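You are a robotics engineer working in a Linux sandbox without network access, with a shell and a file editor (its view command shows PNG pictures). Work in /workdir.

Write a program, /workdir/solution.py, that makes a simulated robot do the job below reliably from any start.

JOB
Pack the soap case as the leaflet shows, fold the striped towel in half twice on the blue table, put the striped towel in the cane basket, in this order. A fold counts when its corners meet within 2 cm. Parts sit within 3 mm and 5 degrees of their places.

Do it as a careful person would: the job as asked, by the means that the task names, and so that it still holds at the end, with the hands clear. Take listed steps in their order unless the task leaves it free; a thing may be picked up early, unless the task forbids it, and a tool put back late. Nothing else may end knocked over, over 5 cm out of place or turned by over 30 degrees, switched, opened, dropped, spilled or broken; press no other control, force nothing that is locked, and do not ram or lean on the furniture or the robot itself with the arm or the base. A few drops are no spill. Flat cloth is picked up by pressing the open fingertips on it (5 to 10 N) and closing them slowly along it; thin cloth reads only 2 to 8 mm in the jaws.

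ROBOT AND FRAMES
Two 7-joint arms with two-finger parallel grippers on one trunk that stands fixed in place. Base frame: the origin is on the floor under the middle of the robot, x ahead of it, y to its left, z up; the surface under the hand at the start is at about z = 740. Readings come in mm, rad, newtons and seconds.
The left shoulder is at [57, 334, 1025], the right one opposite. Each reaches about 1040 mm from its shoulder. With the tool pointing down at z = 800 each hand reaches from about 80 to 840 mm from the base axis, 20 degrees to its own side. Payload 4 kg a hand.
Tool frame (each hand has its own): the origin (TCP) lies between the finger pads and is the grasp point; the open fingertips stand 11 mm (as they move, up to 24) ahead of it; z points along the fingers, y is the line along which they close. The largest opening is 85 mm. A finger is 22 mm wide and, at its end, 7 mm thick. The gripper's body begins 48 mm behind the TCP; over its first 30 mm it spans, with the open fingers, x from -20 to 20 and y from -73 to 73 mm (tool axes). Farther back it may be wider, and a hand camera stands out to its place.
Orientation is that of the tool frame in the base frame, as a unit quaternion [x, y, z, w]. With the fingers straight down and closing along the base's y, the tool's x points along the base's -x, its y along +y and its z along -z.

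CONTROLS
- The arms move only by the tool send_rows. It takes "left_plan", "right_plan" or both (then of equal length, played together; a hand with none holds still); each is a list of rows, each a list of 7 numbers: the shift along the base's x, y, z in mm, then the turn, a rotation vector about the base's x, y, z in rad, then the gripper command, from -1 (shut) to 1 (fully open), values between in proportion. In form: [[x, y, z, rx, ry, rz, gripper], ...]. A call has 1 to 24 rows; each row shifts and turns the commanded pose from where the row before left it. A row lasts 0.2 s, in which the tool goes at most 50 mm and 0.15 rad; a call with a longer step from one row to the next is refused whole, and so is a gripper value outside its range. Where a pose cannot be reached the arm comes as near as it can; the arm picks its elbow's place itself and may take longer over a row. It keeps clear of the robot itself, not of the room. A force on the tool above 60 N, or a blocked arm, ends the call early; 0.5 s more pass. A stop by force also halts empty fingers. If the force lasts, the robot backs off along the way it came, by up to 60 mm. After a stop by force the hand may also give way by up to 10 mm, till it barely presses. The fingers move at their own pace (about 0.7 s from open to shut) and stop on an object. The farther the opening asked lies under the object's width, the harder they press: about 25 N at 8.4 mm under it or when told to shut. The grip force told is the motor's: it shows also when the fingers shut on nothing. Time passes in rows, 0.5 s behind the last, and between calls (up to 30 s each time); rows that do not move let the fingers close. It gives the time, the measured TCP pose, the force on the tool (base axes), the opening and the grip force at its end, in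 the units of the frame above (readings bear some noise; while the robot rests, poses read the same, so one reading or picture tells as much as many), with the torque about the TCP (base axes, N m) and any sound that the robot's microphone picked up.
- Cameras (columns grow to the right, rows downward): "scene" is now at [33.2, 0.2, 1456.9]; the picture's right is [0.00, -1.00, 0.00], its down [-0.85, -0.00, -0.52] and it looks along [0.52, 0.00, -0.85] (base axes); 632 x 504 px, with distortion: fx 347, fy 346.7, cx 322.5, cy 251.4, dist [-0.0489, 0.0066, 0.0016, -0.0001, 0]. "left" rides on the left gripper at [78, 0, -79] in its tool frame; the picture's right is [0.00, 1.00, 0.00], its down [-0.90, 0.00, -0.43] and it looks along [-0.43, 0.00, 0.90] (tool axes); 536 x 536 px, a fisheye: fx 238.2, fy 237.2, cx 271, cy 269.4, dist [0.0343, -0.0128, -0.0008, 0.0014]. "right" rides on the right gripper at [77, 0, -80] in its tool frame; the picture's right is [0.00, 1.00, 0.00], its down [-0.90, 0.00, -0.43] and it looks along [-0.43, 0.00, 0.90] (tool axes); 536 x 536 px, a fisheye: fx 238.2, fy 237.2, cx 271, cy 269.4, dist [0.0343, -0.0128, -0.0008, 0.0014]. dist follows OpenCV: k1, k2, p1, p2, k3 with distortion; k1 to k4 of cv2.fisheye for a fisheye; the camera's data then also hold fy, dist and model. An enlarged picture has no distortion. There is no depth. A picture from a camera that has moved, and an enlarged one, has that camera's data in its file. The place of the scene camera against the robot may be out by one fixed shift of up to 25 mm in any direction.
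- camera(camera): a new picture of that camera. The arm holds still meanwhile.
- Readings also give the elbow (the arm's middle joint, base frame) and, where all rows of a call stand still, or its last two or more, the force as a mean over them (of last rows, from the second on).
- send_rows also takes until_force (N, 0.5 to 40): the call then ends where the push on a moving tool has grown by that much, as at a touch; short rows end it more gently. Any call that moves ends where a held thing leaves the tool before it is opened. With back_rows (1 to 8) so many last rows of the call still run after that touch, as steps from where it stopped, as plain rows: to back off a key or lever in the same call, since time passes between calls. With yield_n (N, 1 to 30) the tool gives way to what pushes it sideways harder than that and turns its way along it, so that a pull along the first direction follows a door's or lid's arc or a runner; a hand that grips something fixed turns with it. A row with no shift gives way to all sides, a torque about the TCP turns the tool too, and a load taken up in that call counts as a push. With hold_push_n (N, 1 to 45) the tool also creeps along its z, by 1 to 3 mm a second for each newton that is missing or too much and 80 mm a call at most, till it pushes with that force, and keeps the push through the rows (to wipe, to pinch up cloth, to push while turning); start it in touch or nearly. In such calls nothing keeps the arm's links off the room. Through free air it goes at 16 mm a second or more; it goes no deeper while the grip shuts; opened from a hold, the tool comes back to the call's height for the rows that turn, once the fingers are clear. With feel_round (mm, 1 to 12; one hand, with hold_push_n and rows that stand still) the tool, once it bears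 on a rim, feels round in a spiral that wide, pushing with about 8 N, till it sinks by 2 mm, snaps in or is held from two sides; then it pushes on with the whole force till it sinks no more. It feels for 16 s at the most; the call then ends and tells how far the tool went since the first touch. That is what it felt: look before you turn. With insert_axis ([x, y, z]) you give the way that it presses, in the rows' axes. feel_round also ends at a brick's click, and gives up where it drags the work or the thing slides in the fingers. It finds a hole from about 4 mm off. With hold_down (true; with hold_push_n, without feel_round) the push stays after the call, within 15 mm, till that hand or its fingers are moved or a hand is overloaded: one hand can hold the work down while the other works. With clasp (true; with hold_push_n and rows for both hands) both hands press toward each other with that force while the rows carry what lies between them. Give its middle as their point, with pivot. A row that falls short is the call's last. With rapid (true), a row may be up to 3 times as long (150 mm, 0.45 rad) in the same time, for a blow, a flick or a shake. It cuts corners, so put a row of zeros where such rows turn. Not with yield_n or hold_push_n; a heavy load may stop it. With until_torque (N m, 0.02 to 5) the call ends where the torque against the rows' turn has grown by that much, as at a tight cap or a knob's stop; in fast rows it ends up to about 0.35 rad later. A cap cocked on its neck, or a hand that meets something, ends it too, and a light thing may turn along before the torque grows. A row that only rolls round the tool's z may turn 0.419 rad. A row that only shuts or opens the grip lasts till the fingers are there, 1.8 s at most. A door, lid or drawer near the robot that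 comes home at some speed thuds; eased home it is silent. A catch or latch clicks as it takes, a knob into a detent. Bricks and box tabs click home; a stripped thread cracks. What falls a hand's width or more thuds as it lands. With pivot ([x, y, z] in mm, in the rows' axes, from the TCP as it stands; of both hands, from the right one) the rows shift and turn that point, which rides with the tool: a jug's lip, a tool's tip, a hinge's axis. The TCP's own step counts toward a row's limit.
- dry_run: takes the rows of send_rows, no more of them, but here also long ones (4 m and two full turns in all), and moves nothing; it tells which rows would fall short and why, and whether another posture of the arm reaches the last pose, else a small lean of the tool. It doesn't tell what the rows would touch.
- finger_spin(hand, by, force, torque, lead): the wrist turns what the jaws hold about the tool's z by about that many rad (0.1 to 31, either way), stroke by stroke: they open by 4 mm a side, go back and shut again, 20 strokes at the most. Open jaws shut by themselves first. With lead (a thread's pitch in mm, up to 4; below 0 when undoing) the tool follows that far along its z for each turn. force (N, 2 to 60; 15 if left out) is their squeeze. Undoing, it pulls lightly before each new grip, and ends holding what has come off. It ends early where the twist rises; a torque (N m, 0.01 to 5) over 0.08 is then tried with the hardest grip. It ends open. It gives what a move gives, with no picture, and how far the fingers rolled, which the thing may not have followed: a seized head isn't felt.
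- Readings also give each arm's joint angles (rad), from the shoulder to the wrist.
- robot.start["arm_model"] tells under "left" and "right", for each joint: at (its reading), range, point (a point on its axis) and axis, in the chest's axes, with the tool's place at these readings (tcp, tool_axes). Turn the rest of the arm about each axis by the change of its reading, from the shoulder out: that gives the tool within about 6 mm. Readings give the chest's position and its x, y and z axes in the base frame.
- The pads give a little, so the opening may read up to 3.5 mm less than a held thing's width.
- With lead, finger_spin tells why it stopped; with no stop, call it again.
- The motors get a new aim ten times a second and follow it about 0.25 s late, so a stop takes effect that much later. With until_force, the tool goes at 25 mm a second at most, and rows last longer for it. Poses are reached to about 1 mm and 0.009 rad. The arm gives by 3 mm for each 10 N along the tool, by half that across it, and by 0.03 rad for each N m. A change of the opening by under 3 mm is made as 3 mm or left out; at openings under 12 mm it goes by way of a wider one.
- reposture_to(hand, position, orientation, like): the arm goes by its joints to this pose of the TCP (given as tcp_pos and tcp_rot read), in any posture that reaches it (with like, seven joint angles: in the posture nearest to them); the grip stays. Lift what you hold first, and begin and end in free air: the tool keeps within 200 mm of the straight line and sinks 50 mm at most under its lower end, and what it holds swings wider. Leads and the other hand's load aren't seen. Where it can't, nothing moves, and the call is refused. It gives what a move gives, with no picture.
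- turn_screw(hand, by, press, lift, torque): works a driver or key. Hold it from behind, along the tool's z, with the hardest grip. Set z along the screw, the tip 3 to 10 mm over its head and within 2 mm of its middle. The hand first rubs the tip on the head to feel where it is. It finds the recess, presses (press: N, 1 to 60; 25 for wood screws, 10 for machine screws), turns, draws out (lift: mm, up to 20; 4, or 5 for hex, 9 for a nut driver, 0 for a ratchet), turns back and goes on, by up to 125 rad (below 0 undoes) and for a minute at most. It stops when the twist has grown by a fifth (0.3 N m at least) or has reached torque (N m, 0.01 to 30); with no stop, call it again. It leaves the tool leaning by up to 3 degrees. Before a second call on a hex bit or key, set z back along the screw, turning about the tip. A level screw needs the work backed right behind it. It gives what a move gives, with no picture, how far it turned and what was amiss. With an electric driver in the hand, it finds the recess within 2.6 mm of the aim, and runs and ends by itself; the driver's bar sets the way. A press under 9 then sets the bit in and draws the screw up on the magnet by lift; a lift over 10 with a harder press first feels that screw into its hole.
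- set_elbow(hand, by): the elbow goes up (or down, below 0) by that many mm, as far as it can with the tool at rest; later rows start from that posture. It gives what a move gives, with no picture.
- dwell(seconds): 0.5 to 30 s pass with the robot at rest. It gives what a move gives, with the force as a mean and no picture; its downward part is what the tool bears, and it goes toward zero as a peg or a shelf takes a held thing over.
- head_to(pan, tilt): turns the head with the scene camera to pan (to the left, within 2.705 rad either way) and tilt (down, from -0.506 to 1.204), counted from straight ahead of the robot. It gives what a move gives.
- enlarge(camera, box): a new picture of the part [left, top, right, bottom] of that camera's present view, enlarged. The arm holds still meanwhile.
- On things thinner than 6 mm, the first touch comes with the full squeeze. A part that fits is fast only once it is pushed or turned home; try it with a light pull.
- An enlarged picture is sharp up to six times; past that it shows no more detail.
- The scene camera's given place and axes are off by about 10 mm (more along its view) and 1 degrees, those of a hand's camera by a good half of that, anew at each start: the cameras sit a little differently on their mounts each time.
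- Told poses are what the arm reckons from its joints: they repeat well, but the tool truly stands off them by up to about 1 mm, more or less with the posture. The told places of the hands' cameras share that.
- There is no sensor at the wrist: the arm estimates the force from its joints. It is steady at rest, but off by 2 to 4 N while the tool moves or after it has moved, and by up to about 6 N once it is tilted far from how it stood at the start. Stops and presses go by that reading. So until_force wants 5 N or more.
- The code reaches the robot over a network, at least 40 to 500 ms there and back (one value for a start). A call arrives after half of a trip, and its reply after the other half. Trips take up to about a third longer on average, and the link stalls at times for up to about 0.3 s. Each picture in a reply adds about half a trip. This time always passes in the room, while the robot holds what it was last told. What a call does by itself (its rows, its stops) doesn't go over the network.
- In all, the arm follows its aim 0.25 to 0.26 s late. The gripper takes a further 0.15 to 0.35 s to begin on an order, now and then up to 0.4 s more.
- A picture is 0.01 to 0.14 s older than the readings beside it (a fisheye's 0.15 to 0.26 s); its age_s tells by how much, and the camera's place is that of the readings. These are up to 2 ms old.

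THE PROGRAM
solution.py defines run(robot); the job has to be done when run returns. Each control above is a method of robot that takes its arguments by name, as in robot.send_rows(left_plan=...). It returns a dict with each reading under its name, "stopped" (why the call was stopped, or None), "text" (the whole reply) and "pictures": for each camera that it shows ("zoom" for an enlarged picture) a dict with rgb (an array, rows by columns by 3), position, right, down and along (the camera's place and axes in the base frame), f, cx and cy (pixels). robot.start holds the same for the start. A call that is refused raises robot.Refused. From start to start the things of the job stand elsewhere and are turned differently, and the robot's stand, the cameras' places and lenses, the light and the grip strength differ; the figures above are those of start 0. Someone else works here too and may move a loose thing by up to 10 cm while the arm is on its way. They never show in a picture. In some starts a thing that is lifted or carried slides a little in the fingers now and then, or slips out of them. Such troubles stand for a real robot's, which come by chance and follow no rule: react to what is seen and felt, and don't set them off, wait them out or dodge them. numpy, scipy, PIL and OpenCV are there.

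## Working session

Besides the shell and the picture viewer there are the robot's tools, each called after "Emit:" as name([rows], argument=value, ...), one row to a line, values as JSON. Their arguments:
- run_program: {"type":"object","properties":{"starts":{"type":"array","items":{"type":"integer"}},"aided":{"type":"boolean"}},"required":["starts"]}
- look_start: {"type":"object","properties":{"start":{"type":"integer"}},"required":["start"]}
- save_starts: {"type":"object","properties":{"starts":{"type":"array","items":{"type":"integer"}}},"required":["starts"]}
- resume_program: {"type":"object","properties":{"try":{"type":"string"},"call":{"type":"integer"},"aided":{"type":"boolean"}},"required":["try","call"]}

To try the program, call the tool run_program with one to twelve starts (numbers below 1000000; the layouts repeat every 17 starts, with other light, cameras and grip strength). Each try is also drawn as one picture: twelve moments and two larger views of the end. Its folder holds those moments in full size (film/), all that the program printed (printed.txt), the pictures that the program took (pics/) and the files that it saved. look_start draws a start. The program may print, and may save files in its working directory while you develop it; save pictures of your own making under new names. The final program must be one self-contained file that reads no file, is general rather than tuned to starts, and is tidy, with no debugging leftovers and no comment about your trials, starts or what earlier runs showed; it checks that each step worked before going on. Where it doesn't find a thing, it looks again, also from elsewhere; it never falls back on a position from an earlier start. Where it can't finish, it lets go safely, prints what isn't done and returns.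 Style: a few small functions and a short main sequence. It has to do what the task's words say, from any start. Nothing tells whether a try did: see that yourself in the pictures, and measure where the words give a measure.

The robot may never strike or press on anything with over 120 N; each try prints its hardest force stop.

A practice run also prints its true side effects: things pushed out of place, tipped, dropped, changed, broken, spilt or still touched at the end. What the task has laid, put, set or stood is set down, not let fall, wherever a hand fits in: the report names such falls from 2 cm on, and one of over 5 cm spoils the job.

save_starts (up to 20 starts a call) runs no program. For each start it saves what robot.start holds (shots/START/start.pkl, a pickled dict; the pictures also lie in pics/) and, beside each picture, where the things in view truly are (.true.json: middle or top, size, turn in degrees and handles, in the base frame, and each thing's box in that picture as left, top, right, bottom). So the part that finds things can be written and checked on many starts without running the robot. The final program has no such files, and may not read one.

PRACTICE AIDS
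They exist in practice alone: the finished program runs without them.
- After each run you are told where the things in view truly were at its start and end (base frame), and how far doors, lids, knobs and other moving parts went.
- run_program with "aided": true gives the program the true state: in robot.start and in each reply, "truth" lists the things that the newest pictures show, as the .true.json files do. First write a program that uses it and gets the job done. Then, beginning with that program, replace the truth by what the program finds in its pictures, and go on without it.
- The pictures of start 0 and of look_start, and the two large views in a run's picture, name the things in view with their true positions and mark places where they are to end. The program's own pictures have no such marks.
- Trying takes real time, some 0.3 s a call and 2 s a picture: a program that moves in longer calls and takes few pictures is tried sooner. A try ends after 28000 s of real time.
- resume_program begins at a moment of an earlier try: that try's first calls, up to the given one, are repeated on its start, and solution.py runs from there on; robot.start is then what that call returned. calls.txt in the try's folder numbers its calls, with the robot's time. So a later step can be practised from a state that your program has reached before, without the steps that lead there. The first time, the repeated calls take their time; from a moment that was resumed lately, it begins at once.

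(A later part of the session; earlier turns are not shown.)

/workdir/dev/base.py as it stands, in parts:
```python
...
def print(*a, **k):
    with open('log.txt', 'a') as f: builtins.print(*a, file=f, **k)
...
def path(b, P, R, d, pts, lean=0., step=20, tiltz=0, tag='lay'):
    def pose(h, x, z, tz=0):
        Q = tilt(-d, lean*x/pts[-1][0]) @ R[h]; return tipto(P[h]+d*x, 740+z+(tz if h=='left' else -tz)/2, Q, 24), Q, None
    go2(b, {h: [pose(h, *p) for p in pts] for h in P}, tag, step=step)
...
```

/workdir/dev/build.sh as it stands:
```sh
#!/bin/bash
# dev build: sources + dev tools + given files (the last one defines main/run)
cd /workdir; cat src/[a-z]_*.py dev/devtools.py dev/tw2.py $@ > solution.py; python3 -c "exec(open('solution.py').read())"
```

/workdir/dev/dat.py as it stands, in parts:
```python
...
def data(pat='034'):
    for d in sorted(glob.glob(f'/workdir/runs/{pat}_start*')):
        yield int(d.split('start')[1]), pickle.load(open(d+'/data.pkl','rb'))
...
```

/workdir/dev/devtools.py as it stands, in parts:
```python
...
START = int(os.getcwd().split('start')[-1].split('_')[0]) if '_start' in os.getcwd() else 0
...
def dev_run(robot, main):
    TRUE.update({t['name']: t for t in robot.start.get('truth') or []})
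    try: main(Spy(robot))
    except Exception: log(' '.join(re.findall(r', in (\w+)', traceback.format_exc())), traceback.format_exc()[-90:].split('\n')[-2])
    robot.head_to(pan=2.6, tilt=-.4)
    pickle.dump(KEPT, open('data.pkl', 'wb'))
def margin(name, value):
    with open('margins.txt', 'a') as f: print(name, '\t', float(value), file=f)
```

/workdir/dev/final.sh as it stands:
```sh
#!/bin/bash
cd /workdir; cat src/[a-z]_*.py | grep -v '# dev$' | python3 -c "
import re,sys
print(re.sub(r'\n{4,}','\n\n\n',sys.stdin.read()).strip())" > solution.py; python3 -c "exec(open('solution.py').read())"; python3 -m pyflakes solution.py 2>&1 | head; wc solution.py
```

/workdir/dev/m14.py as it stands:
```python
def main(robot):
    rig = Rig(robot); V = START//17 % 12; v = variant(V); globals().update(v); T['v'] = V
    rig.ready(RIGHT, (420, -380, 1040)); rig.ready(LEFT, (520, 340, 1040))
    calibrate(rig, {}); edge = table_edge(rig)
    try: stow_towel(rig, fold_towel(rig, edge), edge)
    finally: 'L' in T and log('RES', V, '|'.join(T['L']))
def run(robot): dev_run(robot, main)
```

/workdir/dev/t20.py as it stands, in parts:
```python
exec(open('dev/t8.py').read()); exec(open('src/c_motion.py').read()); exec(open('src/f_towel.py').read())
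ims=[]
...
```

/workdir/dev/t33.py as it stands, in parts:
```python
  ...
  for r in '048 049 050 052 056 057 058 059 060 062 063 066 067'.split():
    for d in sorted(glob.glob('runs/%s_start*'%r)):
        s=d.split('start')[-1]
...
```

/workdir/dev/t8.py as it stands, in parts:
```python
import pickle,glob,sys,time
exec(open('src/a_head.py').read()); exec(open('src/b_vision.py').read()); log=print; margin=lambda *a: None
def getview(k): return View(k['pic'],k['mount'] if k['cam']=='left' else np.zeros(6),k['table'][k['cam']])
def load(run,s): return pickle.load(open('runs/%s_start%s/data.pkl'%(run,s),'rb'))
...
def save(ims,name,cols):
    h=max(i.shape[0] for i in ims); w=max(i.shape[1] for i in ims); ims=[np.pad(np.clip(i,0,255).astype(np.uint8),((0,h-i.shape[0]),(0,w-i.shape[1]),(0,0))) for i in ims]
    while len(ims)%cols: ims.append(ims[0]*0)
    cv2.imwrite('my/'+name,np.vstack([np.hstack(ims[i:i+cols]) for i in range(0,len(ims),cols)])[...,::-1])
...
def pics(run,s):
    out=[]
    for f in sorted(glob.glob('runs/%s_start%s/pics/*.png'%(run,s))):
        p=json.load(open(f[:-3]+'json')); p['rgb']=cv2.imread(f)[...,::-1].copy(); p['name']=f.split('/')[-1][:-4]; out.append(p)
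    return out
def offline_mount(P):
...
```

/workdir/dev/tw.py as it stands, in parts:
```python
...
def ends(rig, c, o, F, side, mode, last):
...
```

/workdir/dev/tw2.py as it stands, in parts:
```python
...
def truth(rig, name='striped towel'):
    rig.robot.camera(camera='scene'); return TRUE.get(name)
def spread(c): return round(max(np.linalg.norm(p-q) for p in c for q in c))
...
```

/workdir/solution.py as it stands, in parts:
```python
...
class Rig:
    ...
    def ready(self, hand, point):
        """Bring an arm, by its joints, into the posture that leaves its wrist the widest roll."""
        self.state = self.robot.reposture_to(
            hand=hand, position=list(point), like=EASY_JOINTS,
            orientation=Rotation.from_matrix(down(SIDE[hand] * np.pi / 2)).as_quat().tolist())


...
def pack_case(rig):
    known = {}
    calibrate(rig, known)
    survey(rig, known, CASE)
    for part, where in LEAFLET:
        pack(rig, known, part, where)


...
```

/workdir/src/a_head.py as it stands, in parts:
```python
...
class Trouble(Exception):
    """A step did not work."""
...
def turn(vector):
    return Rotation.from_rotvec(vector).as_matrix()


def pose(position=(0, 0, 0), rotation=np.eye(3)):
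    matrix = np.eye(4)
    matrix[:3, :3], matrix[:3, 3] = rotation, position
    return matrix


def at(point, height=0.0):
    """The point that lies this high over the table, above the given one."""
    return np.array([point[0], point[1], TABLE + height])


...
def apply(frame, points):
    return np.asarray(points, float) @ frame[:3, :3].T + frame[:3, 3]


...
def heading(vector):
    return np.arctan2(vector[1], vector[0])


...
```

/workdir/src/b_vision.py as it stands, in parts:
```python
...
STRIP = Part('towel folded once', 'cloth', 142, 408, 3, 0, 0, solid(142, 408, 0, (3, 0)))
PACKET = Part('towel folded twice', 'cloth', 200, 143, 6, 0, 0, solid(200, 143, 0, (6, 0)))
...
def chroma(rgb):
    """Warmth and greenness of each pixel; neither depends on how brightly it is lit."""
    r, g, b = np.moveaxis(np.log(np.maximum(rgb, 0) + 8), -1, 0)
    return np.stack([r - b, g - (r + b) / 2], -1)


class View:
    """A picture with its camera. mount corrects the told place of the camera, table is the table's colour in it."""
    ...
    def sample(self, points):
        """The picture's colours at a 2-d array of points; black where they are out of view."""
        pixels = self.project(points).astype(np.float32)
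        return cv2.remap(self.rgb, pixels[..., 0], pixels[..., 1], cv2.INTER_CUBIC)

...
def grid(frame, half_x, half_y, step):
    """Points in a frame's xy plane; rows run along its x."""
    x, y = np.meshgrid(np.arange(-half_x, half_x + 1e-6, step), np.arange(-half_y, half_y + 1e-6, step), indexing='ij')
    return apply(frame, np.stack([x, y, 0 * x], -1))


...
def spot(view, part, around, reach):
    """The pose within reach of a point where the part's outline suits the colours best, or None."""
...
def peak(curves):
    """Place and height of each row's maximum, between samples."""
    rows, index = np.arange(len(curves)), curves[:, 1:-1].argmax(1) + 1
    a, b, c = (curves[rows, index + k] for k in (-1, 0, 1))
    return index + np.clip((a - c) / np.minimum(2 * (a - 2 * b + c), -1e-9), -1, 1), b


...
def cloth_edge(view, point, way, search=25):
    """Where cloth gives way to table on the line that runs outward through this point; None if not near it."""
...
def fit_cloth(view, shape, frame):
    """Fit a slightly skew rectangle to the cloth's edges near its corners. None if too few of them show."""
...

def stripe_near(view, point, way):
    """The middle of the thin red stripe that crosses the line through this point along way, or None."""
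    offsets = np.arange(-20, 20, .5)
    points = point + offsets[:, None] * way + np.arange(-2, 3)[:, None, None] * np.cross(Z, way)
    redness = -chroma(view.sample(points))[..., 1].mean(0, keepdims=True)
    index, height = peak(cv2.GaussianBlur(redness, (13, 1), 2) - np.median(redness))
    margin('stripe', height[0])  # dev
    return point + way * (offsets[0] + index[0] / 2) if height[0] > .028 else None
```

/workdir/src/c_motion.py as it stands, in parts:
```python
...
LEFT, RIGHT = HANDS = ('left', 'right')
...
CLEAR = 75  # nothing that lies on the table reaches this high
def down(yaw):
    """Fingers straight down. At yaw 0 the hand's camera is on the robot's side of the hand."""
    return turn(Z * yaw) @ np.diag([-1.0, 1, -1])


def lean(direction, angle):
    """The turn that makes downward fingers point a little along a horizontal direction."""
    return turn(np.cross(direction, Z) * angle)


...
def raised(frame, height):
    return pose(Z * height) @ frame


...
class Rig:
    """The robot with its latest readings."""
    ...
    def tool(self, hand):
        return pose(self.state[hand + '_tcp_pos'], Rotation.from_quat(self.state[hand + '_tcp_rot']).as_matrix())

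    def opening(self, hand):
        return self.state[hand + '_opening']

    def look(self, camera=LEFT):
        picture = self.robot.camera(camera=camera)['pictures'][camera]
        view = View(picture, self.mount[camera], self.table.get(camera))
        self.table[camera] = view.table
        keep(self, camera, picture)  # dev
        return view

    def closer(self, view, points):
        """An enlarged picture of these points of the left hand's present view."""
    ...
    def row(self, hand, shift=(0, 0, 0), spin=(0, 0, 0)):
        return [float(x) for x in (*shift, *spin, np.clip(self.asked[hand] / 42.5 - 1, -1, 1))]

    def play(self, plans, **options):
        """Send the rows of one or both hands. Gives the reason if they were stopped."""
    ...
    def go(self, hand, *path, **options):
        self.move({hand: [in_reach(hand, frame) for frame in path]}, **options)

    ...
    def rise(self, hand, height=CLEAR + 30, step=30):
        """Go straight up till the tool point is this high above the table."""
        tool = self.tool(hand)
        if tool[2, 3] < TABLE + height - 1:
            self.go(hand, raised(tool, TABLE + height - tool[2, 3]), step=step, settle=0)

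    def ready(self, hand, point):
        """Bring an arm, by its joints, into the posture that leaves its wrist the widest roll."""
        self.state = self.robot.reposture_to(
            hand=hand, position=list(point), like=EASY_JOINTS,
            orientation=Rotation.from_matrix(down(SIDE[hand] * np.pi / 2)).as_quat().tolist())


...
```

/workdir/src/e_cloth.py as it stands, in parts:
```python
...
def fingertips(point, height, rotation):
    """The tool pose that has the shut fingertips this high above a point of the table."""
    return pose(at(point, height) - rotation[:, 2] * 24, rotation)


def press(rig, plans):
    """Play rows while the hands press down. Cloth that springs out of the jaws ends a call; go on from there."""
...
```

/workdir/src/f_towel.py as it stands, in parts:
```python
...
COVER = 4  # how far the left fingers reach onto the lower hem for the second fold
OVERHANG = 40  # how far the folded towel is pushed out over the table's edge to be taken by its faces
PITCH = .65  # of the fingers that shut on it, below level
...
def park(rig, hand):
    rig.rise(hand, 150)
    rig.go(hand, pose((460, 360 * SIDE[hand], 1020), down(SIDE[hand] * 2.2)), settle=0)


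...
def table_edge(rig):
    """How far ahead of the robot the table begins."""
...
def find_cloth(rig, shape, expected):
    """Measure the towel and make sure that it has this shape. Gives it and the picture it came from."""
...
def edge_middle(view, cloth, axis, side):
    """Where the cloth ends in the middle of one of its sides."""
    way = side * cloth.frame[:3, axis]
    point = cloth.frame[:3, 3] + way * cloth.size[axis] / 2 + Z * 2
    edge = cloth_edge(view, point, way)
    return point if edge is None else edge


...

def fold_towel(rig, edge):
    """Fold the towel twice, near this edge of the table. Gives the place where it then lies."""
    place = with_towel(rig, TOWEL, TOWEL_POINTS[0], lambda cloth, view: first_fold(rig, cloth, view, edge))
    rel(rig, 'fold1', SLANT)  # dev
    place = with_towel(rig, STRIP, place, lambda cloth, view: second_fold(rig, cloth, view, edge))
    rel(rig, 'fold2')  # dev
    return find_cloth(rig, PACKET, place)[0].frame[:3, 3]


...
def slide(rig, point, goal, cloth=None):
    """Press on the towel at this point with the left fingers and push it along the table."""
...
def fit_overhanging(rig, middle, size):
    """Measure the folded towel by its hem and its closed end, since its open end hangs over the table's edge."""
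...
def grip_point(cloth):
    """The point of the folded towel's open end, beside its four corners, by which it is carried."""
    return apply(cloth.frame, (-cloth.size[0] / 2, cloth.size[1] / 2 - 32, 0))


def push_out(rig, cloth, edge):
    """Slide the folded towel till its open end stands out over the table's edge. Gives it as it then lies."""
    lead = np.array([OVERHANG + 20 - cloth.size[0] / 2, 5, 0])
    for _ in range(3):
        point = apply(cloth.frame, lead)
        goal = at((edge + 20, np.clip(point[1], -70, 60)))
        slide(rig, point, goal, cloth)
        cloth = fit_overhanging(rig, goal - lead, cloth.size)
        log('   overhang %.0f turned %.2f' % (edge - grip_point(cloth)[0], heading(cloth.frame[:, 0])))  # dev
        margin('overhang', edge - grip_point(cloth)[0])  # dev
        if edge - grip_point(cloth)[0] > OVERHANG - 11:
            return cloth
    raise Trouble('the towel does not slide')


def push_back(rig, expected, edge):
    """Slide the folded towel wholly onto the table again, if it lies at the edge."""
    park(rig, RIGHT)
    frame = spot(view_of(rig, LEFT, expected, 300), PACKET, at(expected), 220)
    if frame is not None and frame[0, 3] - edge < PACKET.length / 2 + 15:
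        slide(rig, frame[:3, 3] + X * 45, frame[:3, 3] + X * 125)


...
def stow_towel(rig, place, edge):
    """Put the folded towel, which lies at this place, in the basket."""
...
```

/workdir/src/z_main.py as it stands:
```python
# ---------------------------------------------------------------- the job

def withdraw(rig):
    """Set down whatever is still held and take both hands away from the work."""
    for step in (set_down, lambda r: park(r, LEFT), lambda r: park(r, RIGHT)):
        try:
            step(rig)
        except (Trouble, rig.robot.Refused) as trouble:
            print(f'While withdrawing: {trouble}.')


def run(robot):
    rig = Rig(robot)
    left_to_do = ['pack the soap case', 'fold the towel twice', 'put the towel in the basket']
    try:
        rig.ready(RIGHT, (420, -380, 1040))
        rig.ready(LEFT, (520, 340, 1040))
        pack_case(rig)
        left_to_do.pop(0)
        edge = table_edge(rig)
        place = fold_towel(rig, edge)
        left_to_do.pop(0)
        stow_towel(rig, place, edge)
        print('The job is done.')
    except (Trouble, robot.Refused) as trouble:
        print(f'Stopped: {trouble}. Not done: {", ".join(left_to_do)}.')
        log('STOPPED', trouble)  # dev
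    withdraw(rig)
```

View /workdir/my/a1.png

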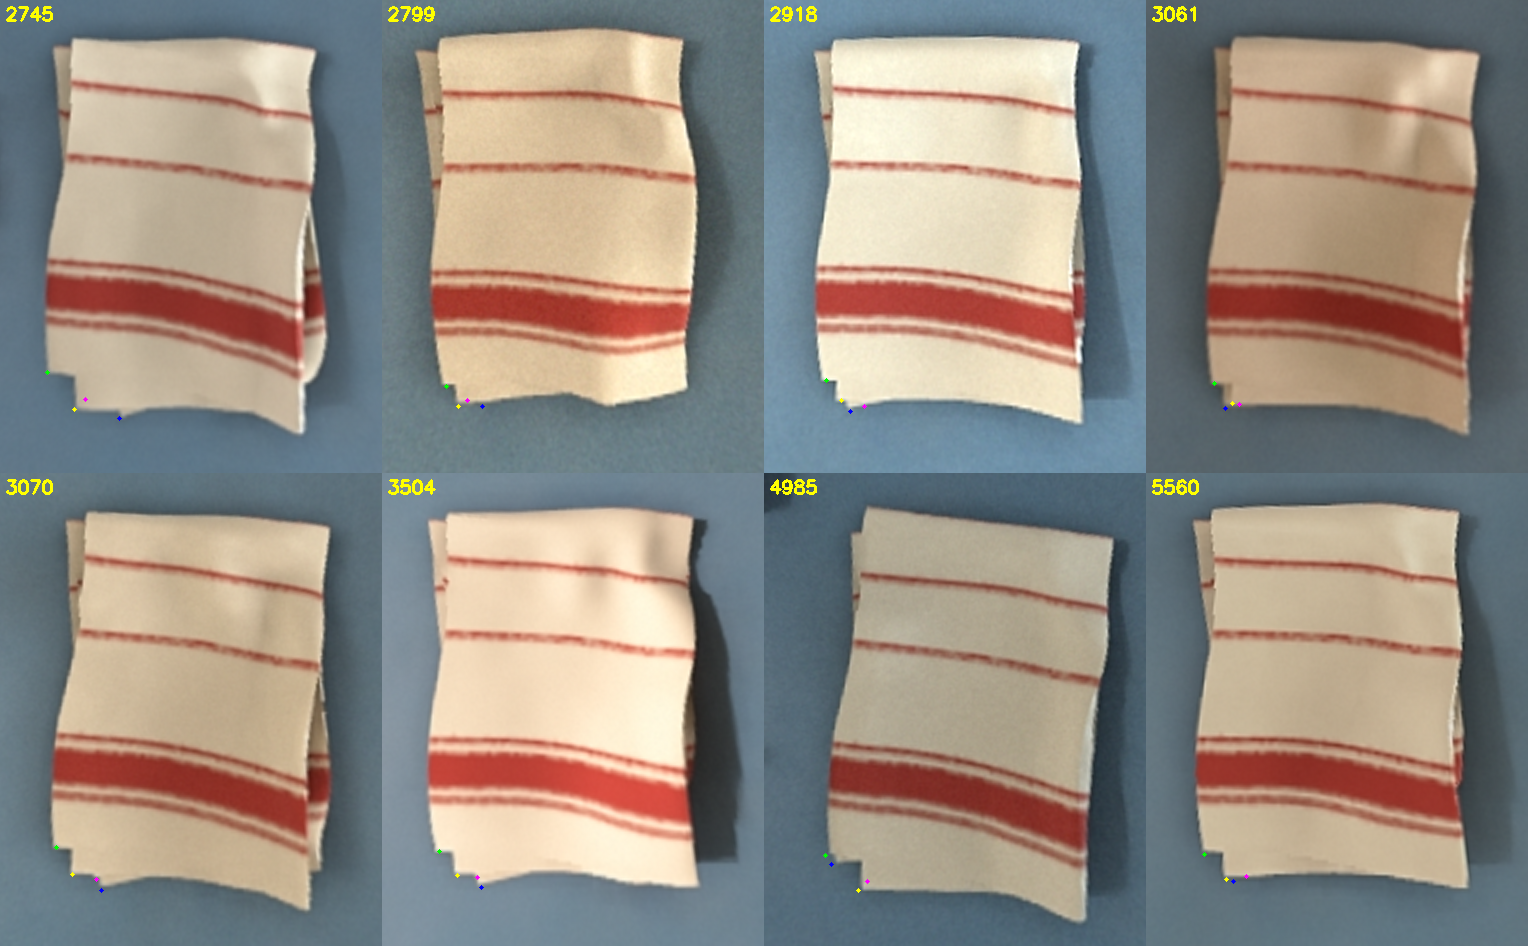

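```bash
cd /workdir
python3 - <<'E'
p='src/b_vision.py'; s=open(p).read()
old=s[s.index("def stripe_near"):]
new='''def stripe_near(view, point, way, width=2):
    """The middle of the red stripe of this width that crosses the line through this point along way, or None."""
    offsets = np.arange(-18 - width, 18 + width, .5)
    points = point + offsets[:, None] * way + np.arange(-2, 3)[:, None, None] * np.cross(Z, way)
    redness = -chroma(view.sample(points))[..., 1].mean(0, keepdims=True)
    index, height = peak(gaussian_filter1d(redness, width) - np.median(redness))
    margin('stripe %d' % width, height[0])  # dev
    return point + way * (offsets[0] + index[0] / 2) if height[0] > .028 else None


'''
open(p,'w').write(s.replace(old,new))
p='src/f_towel.py'; s=open(p).read()
old=s[s.index("def push_out"):s.index("def push_back")]
new='''def push_out(rig, cloth, edge):
    """Slide the folded towel till its open end stands out over the table's edge. Gives it as it then lies."""
    lead, slip = np.array([OVERHANG + 20 - cloth.size[0] / 2, 5, 0]), 0
    for _ in range(3):
        point = apply(cloth.frame, lead + X * slip)
        goal = at((edge + 20, np.clip(point[1], -70, 60)))
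        slide(rig, point, goal, cloth)
        cloth = fit_overhanging(rig, goal - lead, cloth.size)
        log('   overhang %.0f turned %.2f' % (edge - grip_point(cloth)[0], heading(cloth.frame[:, 0])))  # dev
        margin('overhang', edge - grip_point(cloth)[0])  # dev
        missing = OVERHANG - (edge - grip_point(cloth)[0])
        if missing < 11:
            return cloth
        slip += min(missing, 18) - 5
    raise Trouble('the towel does not slide')


'''
s=s.replace(old,new)
s=s.replace('''def fold_towel(rig, edge):''','''def corner_step(view, cloth):
    """Where the lower layers of the folded towel end beside their corners, and how far short of that the top one ends."""
    along = cloth.frame[:3, 0]
    point = apply(cloth.frame, (-cloth.size[0] / 2, cloth.size[1] / 2 - 28, 4))
    end, band = cloth_edge(view, point, -along), stripe_near(view, point + along * 52, along, 14)
    return (point, 0) if end is None or band is None else (end, (band - end) @ along - BAND)


def draw_top_layer(rig, cloth, end, by):
    """Pin the lower layers at their end with one finger while the other one draws the top layer toward it."""
    along = turn(Z * DIAG) @ cloth.frame[:3, 0]
    grip = fingertips(end + along * (SPAN / 2 + INSET), 0, down(heading(along) + np.pi / 2))
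    rig.asked[LEFT] = SPAN
    rig.go(LEFT, raised(grip, CLEAR), raised(grip, 10))
    rows = [rig.row(LEFT)] * 8
    for _ in range(int(by / 4)):
        rig.asked[LEFT] -= 4
        rows.append(rig.row(LEFT, -along * 2))
    press(rig, {LEFT: rows + [rig.row(LEFT)] * 3})
    rel(rig, 'drawn o%.0f' % rig.opening(LEFT))  # dev
    rig.rise(LEFT, step=15)


def fold_towel(rig, edge):''')
s=s.replace("OVERHANG = 40 ","BAND = 47  # from the towel's end to the middle of its broad stripe\nSPAN, INSET, DIAG = 44, 8, 0\nOVERHANG = 40 ")
open(p,'w').write(s)
E
cat > dev/mnt.py <<'E'
exec(open('dev/t8.py').read())
exec(open('src/c_motion.py').read()); exec(open('src/d_case.py').read())
log=lambda *a:None
import os
r,s=sys.argv[1:3]
if os.path.exists('runs/%s_start%s/data.pkl'%(r,s)): m=load(r,s)[-1]['mount']
else: m=offline_mount(pics(r,s))[0]
print('MOUNT[%s] = %s'%(s,np.round(m,5).tolist()))
E
echo "MOUNT = {}" > dev/mounts.py; python3 dev/mnt.py 070 5744 >> dev/mounts.py; cat dev/mounts.py
cat > dev/r5.py <<'E'
def rel(rig, tag, yaw=0):
    t = truth(rig); c = np.array(t['own_corners'], float); d = c[1:]-c[0]
    log('  ', tag, 'S%d' % spread(c), '(%d,%d,%d/%d,%d,%d)' % (*d[:, 0], *d[:, 1]), 'at %d,%d' % (*c[0, :2],), 'z', (c[:, 2]-741).astype(int), 'top', int(t['top_z']-741))
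def main(robot):
    rig = Rig(robot); rig.mount[LEFT] = np.array(MOUNT[START]); rig.asked = {h: 38.0 for h in HANDS}
    place = np.array(truth(rig)['centre'], float); rel(rig, 'start')
    for k in range(3):
        cloth, view = find_cloth(rig, PACKET, place); end, lag = corner_step(view, cloth); log('lag %.1f' % lag, cloth.size.round())
        if lag < 7 or k == 2: break
        draw_top_layer(rig, cloth, end, lag); rel(rig, 'free')
def run(robot): dev_run(robot, main)
E
dev/build.sh dev/mounts.py dev/r5.py
```

```text
MOUNT = {}
MOUNT[5744] = [2.9914, -2.65719, 1.53458, -0.00769, -0.0125, -0.00016]
```

Emit:
resume_program(try="070_start5744", call=148, aided=true)

```text
start 5744: the program ran to its end; ended at 304 s after 25 calls; force stops 0; side effects: none; picture: runs/071_start5744/film.png
truly, at the start (base frame, mm): copper soap case middle [604.0, 310.0, 756.0], turned -89.0 degrees; soap strainer middle [493.0, 261.0, 761.0], turned -92.0 degrees; laurel soap middle [717.0, 522.0, 757.0], turned 150.0 degrees; rose soap middle [498.0, 386.0, 757.0], turned -113.0 degrees; pumice stone middle [774.0, 414.0, 757.0], turned 88.0 degrees; henna pot middle [572.0, 513.0, 757.0], turned -79.0 degrees; copper case lid middle [748.0, 261.0, 769.0], turned -89.0 degrees; striped towel middle [652.0, -54.0, 741.0], its own corners [[501.0, 149.0, 741.0], [517.0, -252.0, 741.0], [794.0, -251.0, 741.0], [778.0, 149.0, 741.0]], 100% lying open; blue table top [750.0, -20.0, 740.0], turned -90.0 degrees; hamam basket top [651.0, -405.0, 745.0], turned -101.0 degrees; cane basket middle [651.0, -405.0, 760.0], turned -101.0 degrees
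truly, at the end (base frame, mm): copper soap case middle [608.0, 306.0, 756.0], turned -89.0 degrees; copper case lid middle [609.0, 306.0, 791.0], turned -89.0 degrees; striped towel middle [550.0, -24.0, 746.0], its own corners [[441.0, 17.0, 741.0], [456.0, 34.0, 744.0], [447.0, 29.0, 742.0], [446.0, 16.0, 743.0]], 26% lying open; blue table top [750.0, -20.0, 740.0], turned -90.0 degrees; hamam basket top [651.0, -405.0, 745.0], turned -101.0 degrees; cane basket middle [651.0, -405.0, 760.0], turned -101.0 degrees
```

```bash
cd /workdir; d=$(ls -dt runs/* | head -1); echo $d; cat $d/log.txt
```

```text
runs/071_start5744
   start S24 (18,7,6/15,11,-1) at 457,24 z [0 4 3 2] top 32
lag 13.3 [200. 144.]
   drawn o33 S22 (13,8,6/14,10,-2) at 457,24 z [ 0 11  2  1] top 32
   free S24 (17,7,6/16,11,-1) at 448,21 z [0 3 1 2] top 32
lag 12.1 [199. 144.]
   drawn o32 S20 (10,5,4/15,11,-1) at 451,21 z [0 9 2 0] top 31
    stop stopped in row 3 (left hand): the held thing left the tool; the comman
   free S23 (15,6,5/17,12,-1) at 441,17 z [0 3 1 2] top 32
lag 11.6 [198. 144.]
```

```bash
cd /workdir && cat > dev/r5.py <<'E'
def rel(rig, tag, yaw=0):
    t = truth(rig); c = np.array(t['own_corners'], float); d = c[1:]-c[0]
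    log('  ', tag, 'S%d' % spread(c), '(%d,%d,%d/%d,%d,%d)' % (*d[:, 0], *d[:, 1]), 'at %d,%d' % (*c[0, :2],), 'z', (c[:, 2]-741).astype(int), 'top', int(t['top_z']-741))
    return c
def comb(rig, P, a, span, by, F=7):
    "outer finger's inner face at P"
    along = turn(Z * a) @ X
    grip = fingertips(P + along * span / 2, 0, down(heading(along) + np.pi / 2))
    rig.asked[LEFT] = span
    rig.go(LEFT, raised(grip, CLEAR), raised(grip, 10))
    rig.play({LEFT: [rig.row(LEFT)] * 8}, hold_push_n=F); rig.look(LEFT); t0 = rig.tool(LEFT); rel(rig, 'pressed')
    rows = []
    for _ in range(int(by / 4)):
        rig.asked[LEFT] -= 4
        rows.append(rig.row(LEFT, -along * 2))
    rig.play({LEFT: rows + [rig.row(LEFT)] * 3}, hold_push_n=F); rig.look(LEFT)
    rel(rig, 'drawn o%.0f %s' % (rig.opening(LEFT), (rig.tool(LEFT)-t0)[:3, 3].round(1)))
    rig.play({LEFT: [rig.row(LEFT, Z*4)]*3+[rig.row(LEFT)]*2}); rel(rig, 'up %s' % (rig.tool(LEFT)-t0)[:3, 3].round(1)); rig.look(LEFT)
    rig.rise(LEFT, step=15); return rel(rig, 'free')
def main(robot):
    rig = Rig(robot); rig.mount[LEFT] = np.array(MOUNT[START]); rig.asked = {h: 38.0 for h in HANDS}
    park(rig, RIGHT); c = rel(rig, 'start')
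    c = comb(rig, c[3]+X*2-Y*12, 0, 56, 24)
    c = comb(rig, c[3]+X*2-Y*22, .6, 56, 24)
def run(robot): dev_run(robot, main)
E
dev/build.sh dev/mounts.py dev/r5.py
```

```text
(no output)
```

Emit:
resume_program(try="070_start5744", call=148, aided=true)

```text
start 5744: the program ran to its end; ended at 296 s after 27 calls; force stops 0; side effects: none; picture: runs/072_start5744/film.png
truly, at the start (base frame, mm): copper soap case middle [604.0, 310.0, 756.0], turned -89.0 degrees; soap strainer middle [493.0, 261.0, 761.0], turned -92.0 degrees; laurel soap middle [717.0, 522.0, 757.0], turned 150.0 degrees; rose soap middle [498.0, 386.0, 757.0], turned -113.0 degrees; pumice stone middle [774.0, 414.0, 757.0], turned 88.0 degrees; henna pot middle [572.0, 513.0, 757.0], turned -79.0 degrees; copper case lid middle [748.0, 261.0, 769.0], turned -89.0 degrees; striped towel middle [652.0, -54.0, 741.0], its own corners [[501.0, 149.0, 741.0], [517.0, -252.0, 741.0], [794.0, -251.0, 741.0], [778.0, 149.0, 741.0]], 100% lying open; blue table top [750.0, -20.0, 740.0], turned -90.0 degrees; hamam basket top [651.0, -405.0, 745.0], turned -101.0 degrees; cane basket middle [651.0, -405.0, 760.0], turned -101.0 degrees
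truly, at the end (base frame, mm): copper soap case middle [608.0, 306.0, 756.0], turned -89.0 degrees; copper case lid middle [609.0, 306.0, 791.0], turned -89.0 degrees; striped towel middle [530.0, -28.0, 747.0], its own corners [[418.0, 3.0, 741.0], [429.0, 17.0, 745.0], [423.0, 15.0, 741.0], [423.0, 3.0, 743.0]], 26% lying open; hamam basket top [651.0, -405.0, 745.0], turned -101.0 degrees; cane basket middle [651.0, -405.0, 760.0], turned -101.0 degrees
```

```bash
cd /workdir; d=$(ls -dt runs/* | head -1); echo $d; cat $d/log.txt; cat > dev/t36.py <<'E'
exec(open('dev/t8.py').read())
K=pickle.load(open(sys.argv[1]+'/data.pkl','rb'))
save([cv2.resize(np.asarray(k['pic']['rgb'])[200:400,150:390],None,fx=2,fy=2,interpolation=cv2.INTER_CUBIC) for k in K if k['cam']=='left'][:9],'a1.png',3)
E
python3 dev/t36.py $d
```

```text
runs/072_start5744
   start S24 (18,7,6/15,11,-1) at 457,24 z [0 4 3 2] top 32
   pressed S25 (19,8,6/15,11,-2) at 457,24 z [0 4 1 1] top 32
   drawn o32 [-10.6  -0.2   3.9] S43 (26,23,7/12,11,-1) at 443,23 z [ 0 32  2  2] top 32
    stop stopped in row 5 (left hand): the held thing left the tool; the comman
   up [-13.    0.1  12.5] S47 (30,24,6/16,16,-2) at 435,18 z [ 0 33  6  2] top 33
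   free S23 (15,6,6/17,11,-2) at 435,18 z [0 3 0 2] top 32
   pressed S24 (16,6,6/17,11,-2) at 435,18 z [0 6 1 2] top 32
   drawn o31 [-9.9 -6.4  3.8] S38 (22,16,18/16,17,7) at 421,4 z [ 0 27 17  8] top 30
   up [-10.8  -5.8  13.2] S36 (19,17,6/17,18,1) at 418,3 z [ 0 26 25  3] top 32
   free S18 (11,5,5/14,12,0) at 418,3 z [0 4 0 2] top 31
```

View /workdir/my/a1.png

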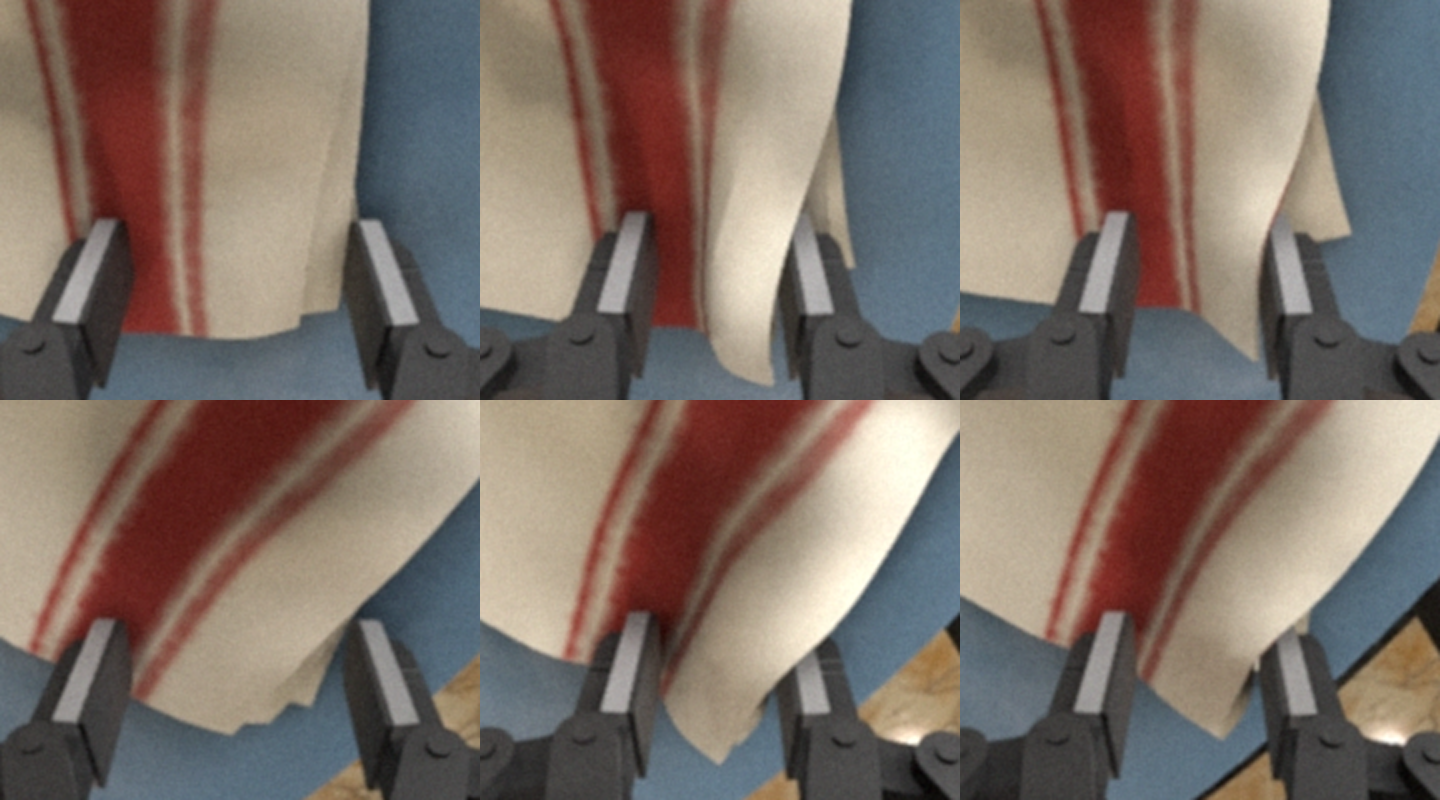

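```bash
cd /workdir && cat > dev/t37.py <<'E'
exec(open('dev/t8.py').read())
exec(open('src/c_motion.py').read()); exec(open('src/d_case.py').read()); exec(open('src/e_cloth.py').read()); exec(open('src/f_towel.py').read())
log=lambda *a:None
import os
if not os.path.exists('my/strips.pkl'):
  D=[]
  for r in '050 052 056 057 058 059 060 062 063 066 067 068 069 070'.split():
    for d in sorted(glob.glob('runs/%s_start*'%r)):
        s=d.split('start')[-1]
        try: V=[getview(k) for k in load(r,s) if k['cam']=='left' and 'find_cloth' in k['tag']]
        except Exception:
            try:
                P=pics(r,s); m,t=offline_mount(P); V=[View(p,m,t) for p in P[-20:] if 'left' in p['name'] and abs(p['position'][2]-1000)<8]
            except Exception: continue
        strip=packet=None
        for v in V:
            if v.frame[2,3]>1030: continue
            if strip is None or packet is None:
                f=spot(v,STRIP,at(v.frame[:3,3]),100); c=f is not None and fit_cloth(v,STRIP,f)
                if c and abs(c.size-(142,408)).max()<22: strip=v,c; continue
            if strip and packet is None:
                f=spot(v,PACKET,at(v.frame[:3,3]),100); c=f is not None and fit_cloth(v,PACKET,f)
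                if c and abs(c.size-(200,143)).max()<22: packet=v,c; break
        if strip and packet:
            v,c=strip; hem=edge_middle(v,c,0,-1); fr=pose(hem+c.frame[:3,0]*70,c.frame[:3,:3])
            D.append(dict(r=r,s=s,size=c.size,lag=corner_step(*packet)[1],im=np.uint8(v.sample(grid(fr,90,90,.5)).clip(0,255))[::-1,::-1]))
  pickle.dump(D,open('my/strips.pkl','wb'))
D=pickle.load(open('my/strips.pkl','rb')); print(len(D))
D.sort(key=lambda d:-d['lag']); print([(d['r'],d['s'],round(d['lag'])) for d in D[:14]])
ims=[]
for d in D[:8]+[d for d in D[14:] if d['r']>='066'][::5][:8]:
    im=d['im'].copy(); cv2.putText(im,'%s %s %.0f'%(d['r'],d['s'],d['lag']),(5,20),0,.6,(255,255,0),2); ims.append(im)
save(ims,'a1.png',4)
E
time python3 dev/t37.py
```

```text
157
[('052', '3504', 15), ('063', '4985', 14), ('070', '5744', 14), ('050', '3070', 13), ('067', '5560', 13), ('050', '3061', 11), ('063', '5065', 3), ('056', '3817', 3), ('063', '4965', 3), ('059', '4416', 2), ('068', '5716', 2), ('052', '3577', 2), ('062', '4793', 2), ('068', '5720', 2)]
real	3m19.492s
user	3m10.468s
sys	0m2.775s
```

View /workdir/my/a1.png

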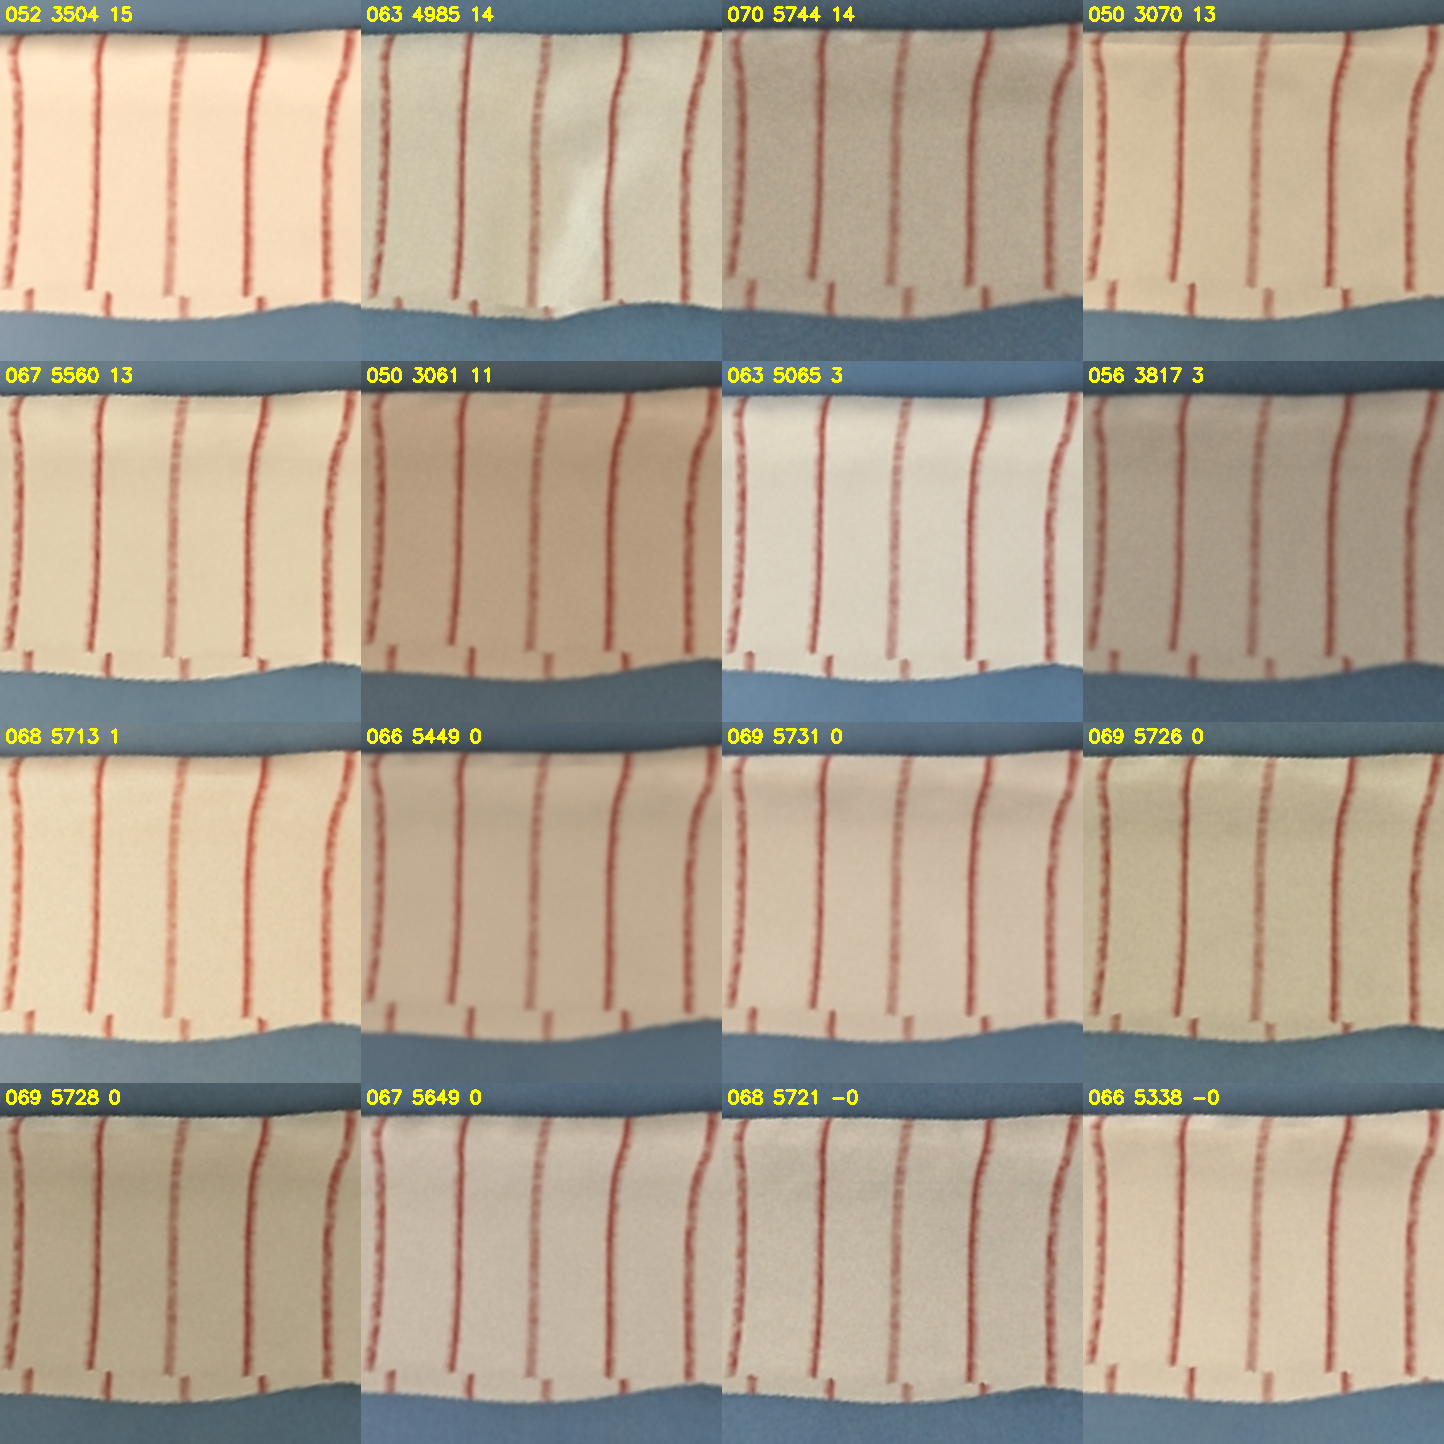

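```bash
cd /workdir; cat > dev/r6.py <<'E'
def rel(rig, tag, yaw=0):
    t = truth(rig); c = np.array(t['own_corners'], float); d = c[1:]-c[0]
    log('  ', tag, 'S%d' % spread(c), '(%d,%d,%d/%d,%d,%d)' % (*d[:, 0], *d[:, 1]), 'at %d,%d' % (*c[0, :2],), 'z', (c[:, 2]-741).astype(int), 'top', int(t['top_z']-741))
    return c
def side(rig, P):
    R = lean(-Y, .55) @ down(np.pi/2*3); rig.rise(LEFT)
    rig.go(LEFT, pose(at(P+Y*95, 45), lean(-Y, .5) @ down(np.pi/2*3)), settle=2); v = rig.look(); rig.closer(v, [at(P-X*50), at(P+X*20, 30)]); rig.rise(LEFT)
def main(robot):
    rig = Rig(robot); rig.mount[LEFT] = np.array(MOUNT[START]); rig.asked = {h: 38.0 for h in HANDS}
    place = np.array(truth(rig)['centre'], float); rel(rig, 'start')
    cloth, view = find_cloth(rig, PACKET, place); P = apply(cloth.frame, (cloth.size[0]/2, cloth.size[1]/2-10, 0))
    side(rig, P)
    for y, path in ((-12, ((8, 30), (0, 18), (-12, 10), (-20, 4))), (-12, ((-8, 35), (-8, 4)))):
        rig.asked[LEFT] = 12
        G = [fingertips(P+X*x+Y*y, h, down(np.pi)) for x, h in path]
        rig.go(LEFT, raised(G[0], 40), G[0])
        for g in G[1:]: rig.go(LEFT, g, step=5); rel(rig, 'step')
        rig.rise(LEFT); rel(rig, 'free'); side(rig, P)
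def run(robot): dev_run(robot, main)
E
dev/build.sh dev/mounts.py dev/r6.py; cat > dev/t36.py <<'E'
exec(open('dev/t8.py').read())
K=pickle.load(open(sys.argv[1]+'/data.pkl','rb'))
save([cv2.resize(np.asarray(k['pic']['rgb']),(420,420),interpolation=cv2.INTER_AREA) for k in K if k['cam']=='zoom'][:9],'a1.png',3)
E
```

```text
(no output)
```

Emit:
resume_program(try="070_start5744", call=148, aided=true)

```text
start 5744: the program ran to its end; ended at 307 s after 33 calls; force stops 0; side effects: none; picture: runs/073_start5744/film.png
truly, at the start (base frame, mm): copper soap case middle [604.0, 310.0, 756.0], turned -89.0 degrees; soap strainer middle [493.0, 261.0, 761.0], turned -92.0 degrees; laurel soap middle [717.0, 522.0, 757.0], turned 150.0 degrees; rose soap middle [498.0, 386.0, 757.0], turned -113.0 degrees; pumice stone middle [774.0, 414.0, 757.0], turned 88.0 degrees; henna pot middle [572.0, 513.0, 757.0], turned -79.0 degrees; copper case lid middle [748.0, 261.0, 769.0], turned -89.0 degrees; striped towel middle [652.0, -54.0, 741.0], its own corners [[501.0, 149.0, 741.0], [517.0, -252.0, 741.0], [794.0, -251.0, 741.0], [778.0, 149.0, 741.0]], 100% lying open; blue table top [750.0, -20.0, 740.0], turned -90.0 degrees; hamam basket top [651.0, -405.0, 745.0], turned -101.0 degrees; cane basket middle [651.0, -405.0, 760.0], turned -101.0 degrees
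truly, at the end (base frame, mm): copper soap case middle [608.0, 306.0, 756.0], turned -89.0 degrees; copper case lid middle [609.0, 306.0, 791.0], turned -89.0 degrees; striped towel middle [561.0, -27.0, 746.0], its own corners [[454.0, 23.0, 741.0], [472.0, 39.0, 745.0], [461.0, 34.0, 744.0], [460.0, 22.0, 743.0]], 27% lying open; blue table top [750.0, -20.0, 740.0], turned -90.0 degrees; hamam basket top [651.0, -405.0, 745.0], turned -101.0 degrees; cane basket middle [651.0, -405.0, 760.0], turned -101.0 degrees; leaflet middle [971.0, 283.0, 873.0], turned -93.0 degrees
```

```bash
cd /workdir; d=$(ls -dt runs/* | head -1); echo $d; cat $d/log.txt; python3 dev/t36.py $d
```

```text
runs/073_start5744
   start S24 (18,7,6/15,11,-1) at 457,24 z [0 4 3 2] top 32
   step S24 (18,7,6/15,11,-1) at 457,24 z [0 4 3 2] top 32
   step S24 (18,7,5/16,11,-1) at 456,23 z [0 4 3 2] top 33
   step S24 (18,7,6/16,11,-1) at 454,22 z [0 4 3 2] top 33
   free S24 (17,6,5/16,11,-1) at 454,22 z [0 4 3 2] top 33
   step S24 (17,6,5/16,11,-1) at 455,23 z [0 4 3 2] top 32
   free S24 (18,7,6/16,11,-1) at 454,23 z [0 4 3 2] top 32
```

View /workdir/my/a1.png

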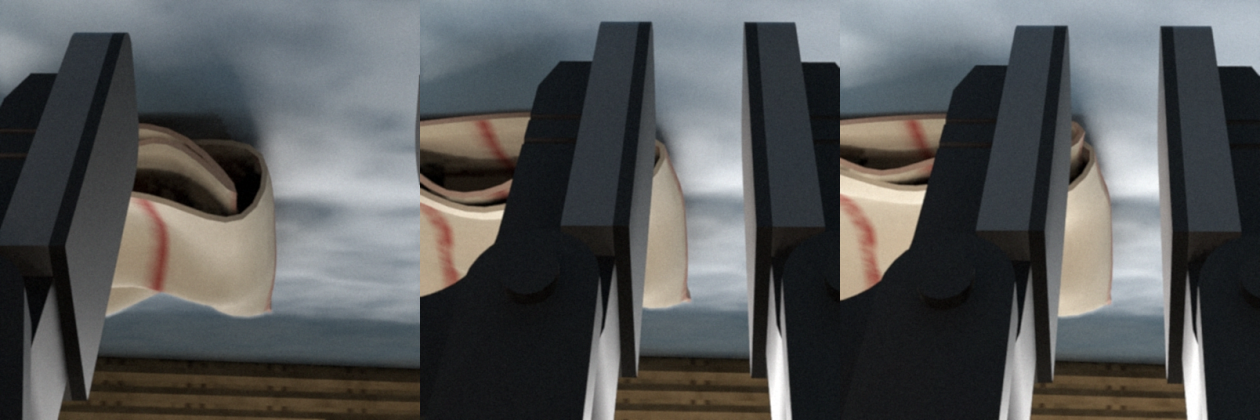

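```bash
cd /workdir; python3 - <<'E'
p='src/f_towel.py'; s=open(p).read()
old=s[s.index("def corner_step"):s.index("def fold_towel")]
new='''def corners_meet(view, cloth):
    """Whether the top layer of the folded towel, going by its broad stripe, ends where the layers under it do."""
    along = cloth.frame[:3, 0]
    point = apply(cloth.frame, (-cloth.size[0] / 2, cloth.size[1] / 2 - 28, 4))
    end, band = cloth_edge(view, point, -along), stripe_near(view, point + along * 52, along, 14)
    end is None or band is None or margin('step', (band - end) @ along - BAND)  # dev
    return band is not None and (band - (point if end is None else end)) @ along - BAND < 10


'''
s=s.replace(old,new).replace("SPAN, INSET, DIAG = 44, 8, 0\n","")
s=s.replace('''near this edge of the table. Gives the place where it then lies."""''','''near this edge of the table. Gives the place where it then lies and whether it is neat."""''')
s=s.replace("    return find_cloth(rig, PACKET, place)[0].frame[:3, 3]\n","    cloth, view = find_cloth(rig, PACKET, place)\n    return cloth.frame[:3, 3], corners_meet(view, cloth)\n")
open(p,'w').write(s)
p='src/z_main.py'; s=open(p).read()
old=s[s.index("def run"):]
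new='''def run(robot):
    rig = Rig(robot)
    left_to_do = {'case': 'pack the soap case', 'fold': 'fold the towel twice so that its corners meet',
                  'basket': 'put the towel in the basket'}
    try:
        rig.ready(RIGHT, (420, -380, 1040))
        rig.ready(LEFT, (520, 340, 1040))
        pack_case(rig)
        del left_to_do['case']
        edge = table_edge(rig)
        place, neat = fold_towel(rig, edge)
        if neat:
            del left_to_do['fold']
        stow_towel(rig, place, edge)
        del left_to_do['basket']
    except (Trouble, robot.Refused) as trouble:
        print(f'Stopped: {trouble}.')
        log('STOPPED', trouble)  # dev
    withdraw(rig)
    print(f'Not done: {"; ".join(left_to_do.values())}.' if left_to_do else 'The job is done.')
'''
open(p,'w').write(s.replace(old,new))
E
sed -i 's/stow_towel(rig, fold_towel(rig, edge), edge)/stow_towel(rig, fold_towel(rig, edge)[0], edge)/' dev/m14.py; cat dev/m4.py; sed -i 's/; python3 -m pyflakes solution.py 2>&1 | head//' dev/final.sh; dev/final.sh; diff dev/final_070.py solution.py | grep '^[<>]' | wc -l; cp solution.py dev/final_074.py
```

```text
whole = run
def run(robot): dev_run(robot, whole)
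 1339  8540 63428 solution.py
45
```

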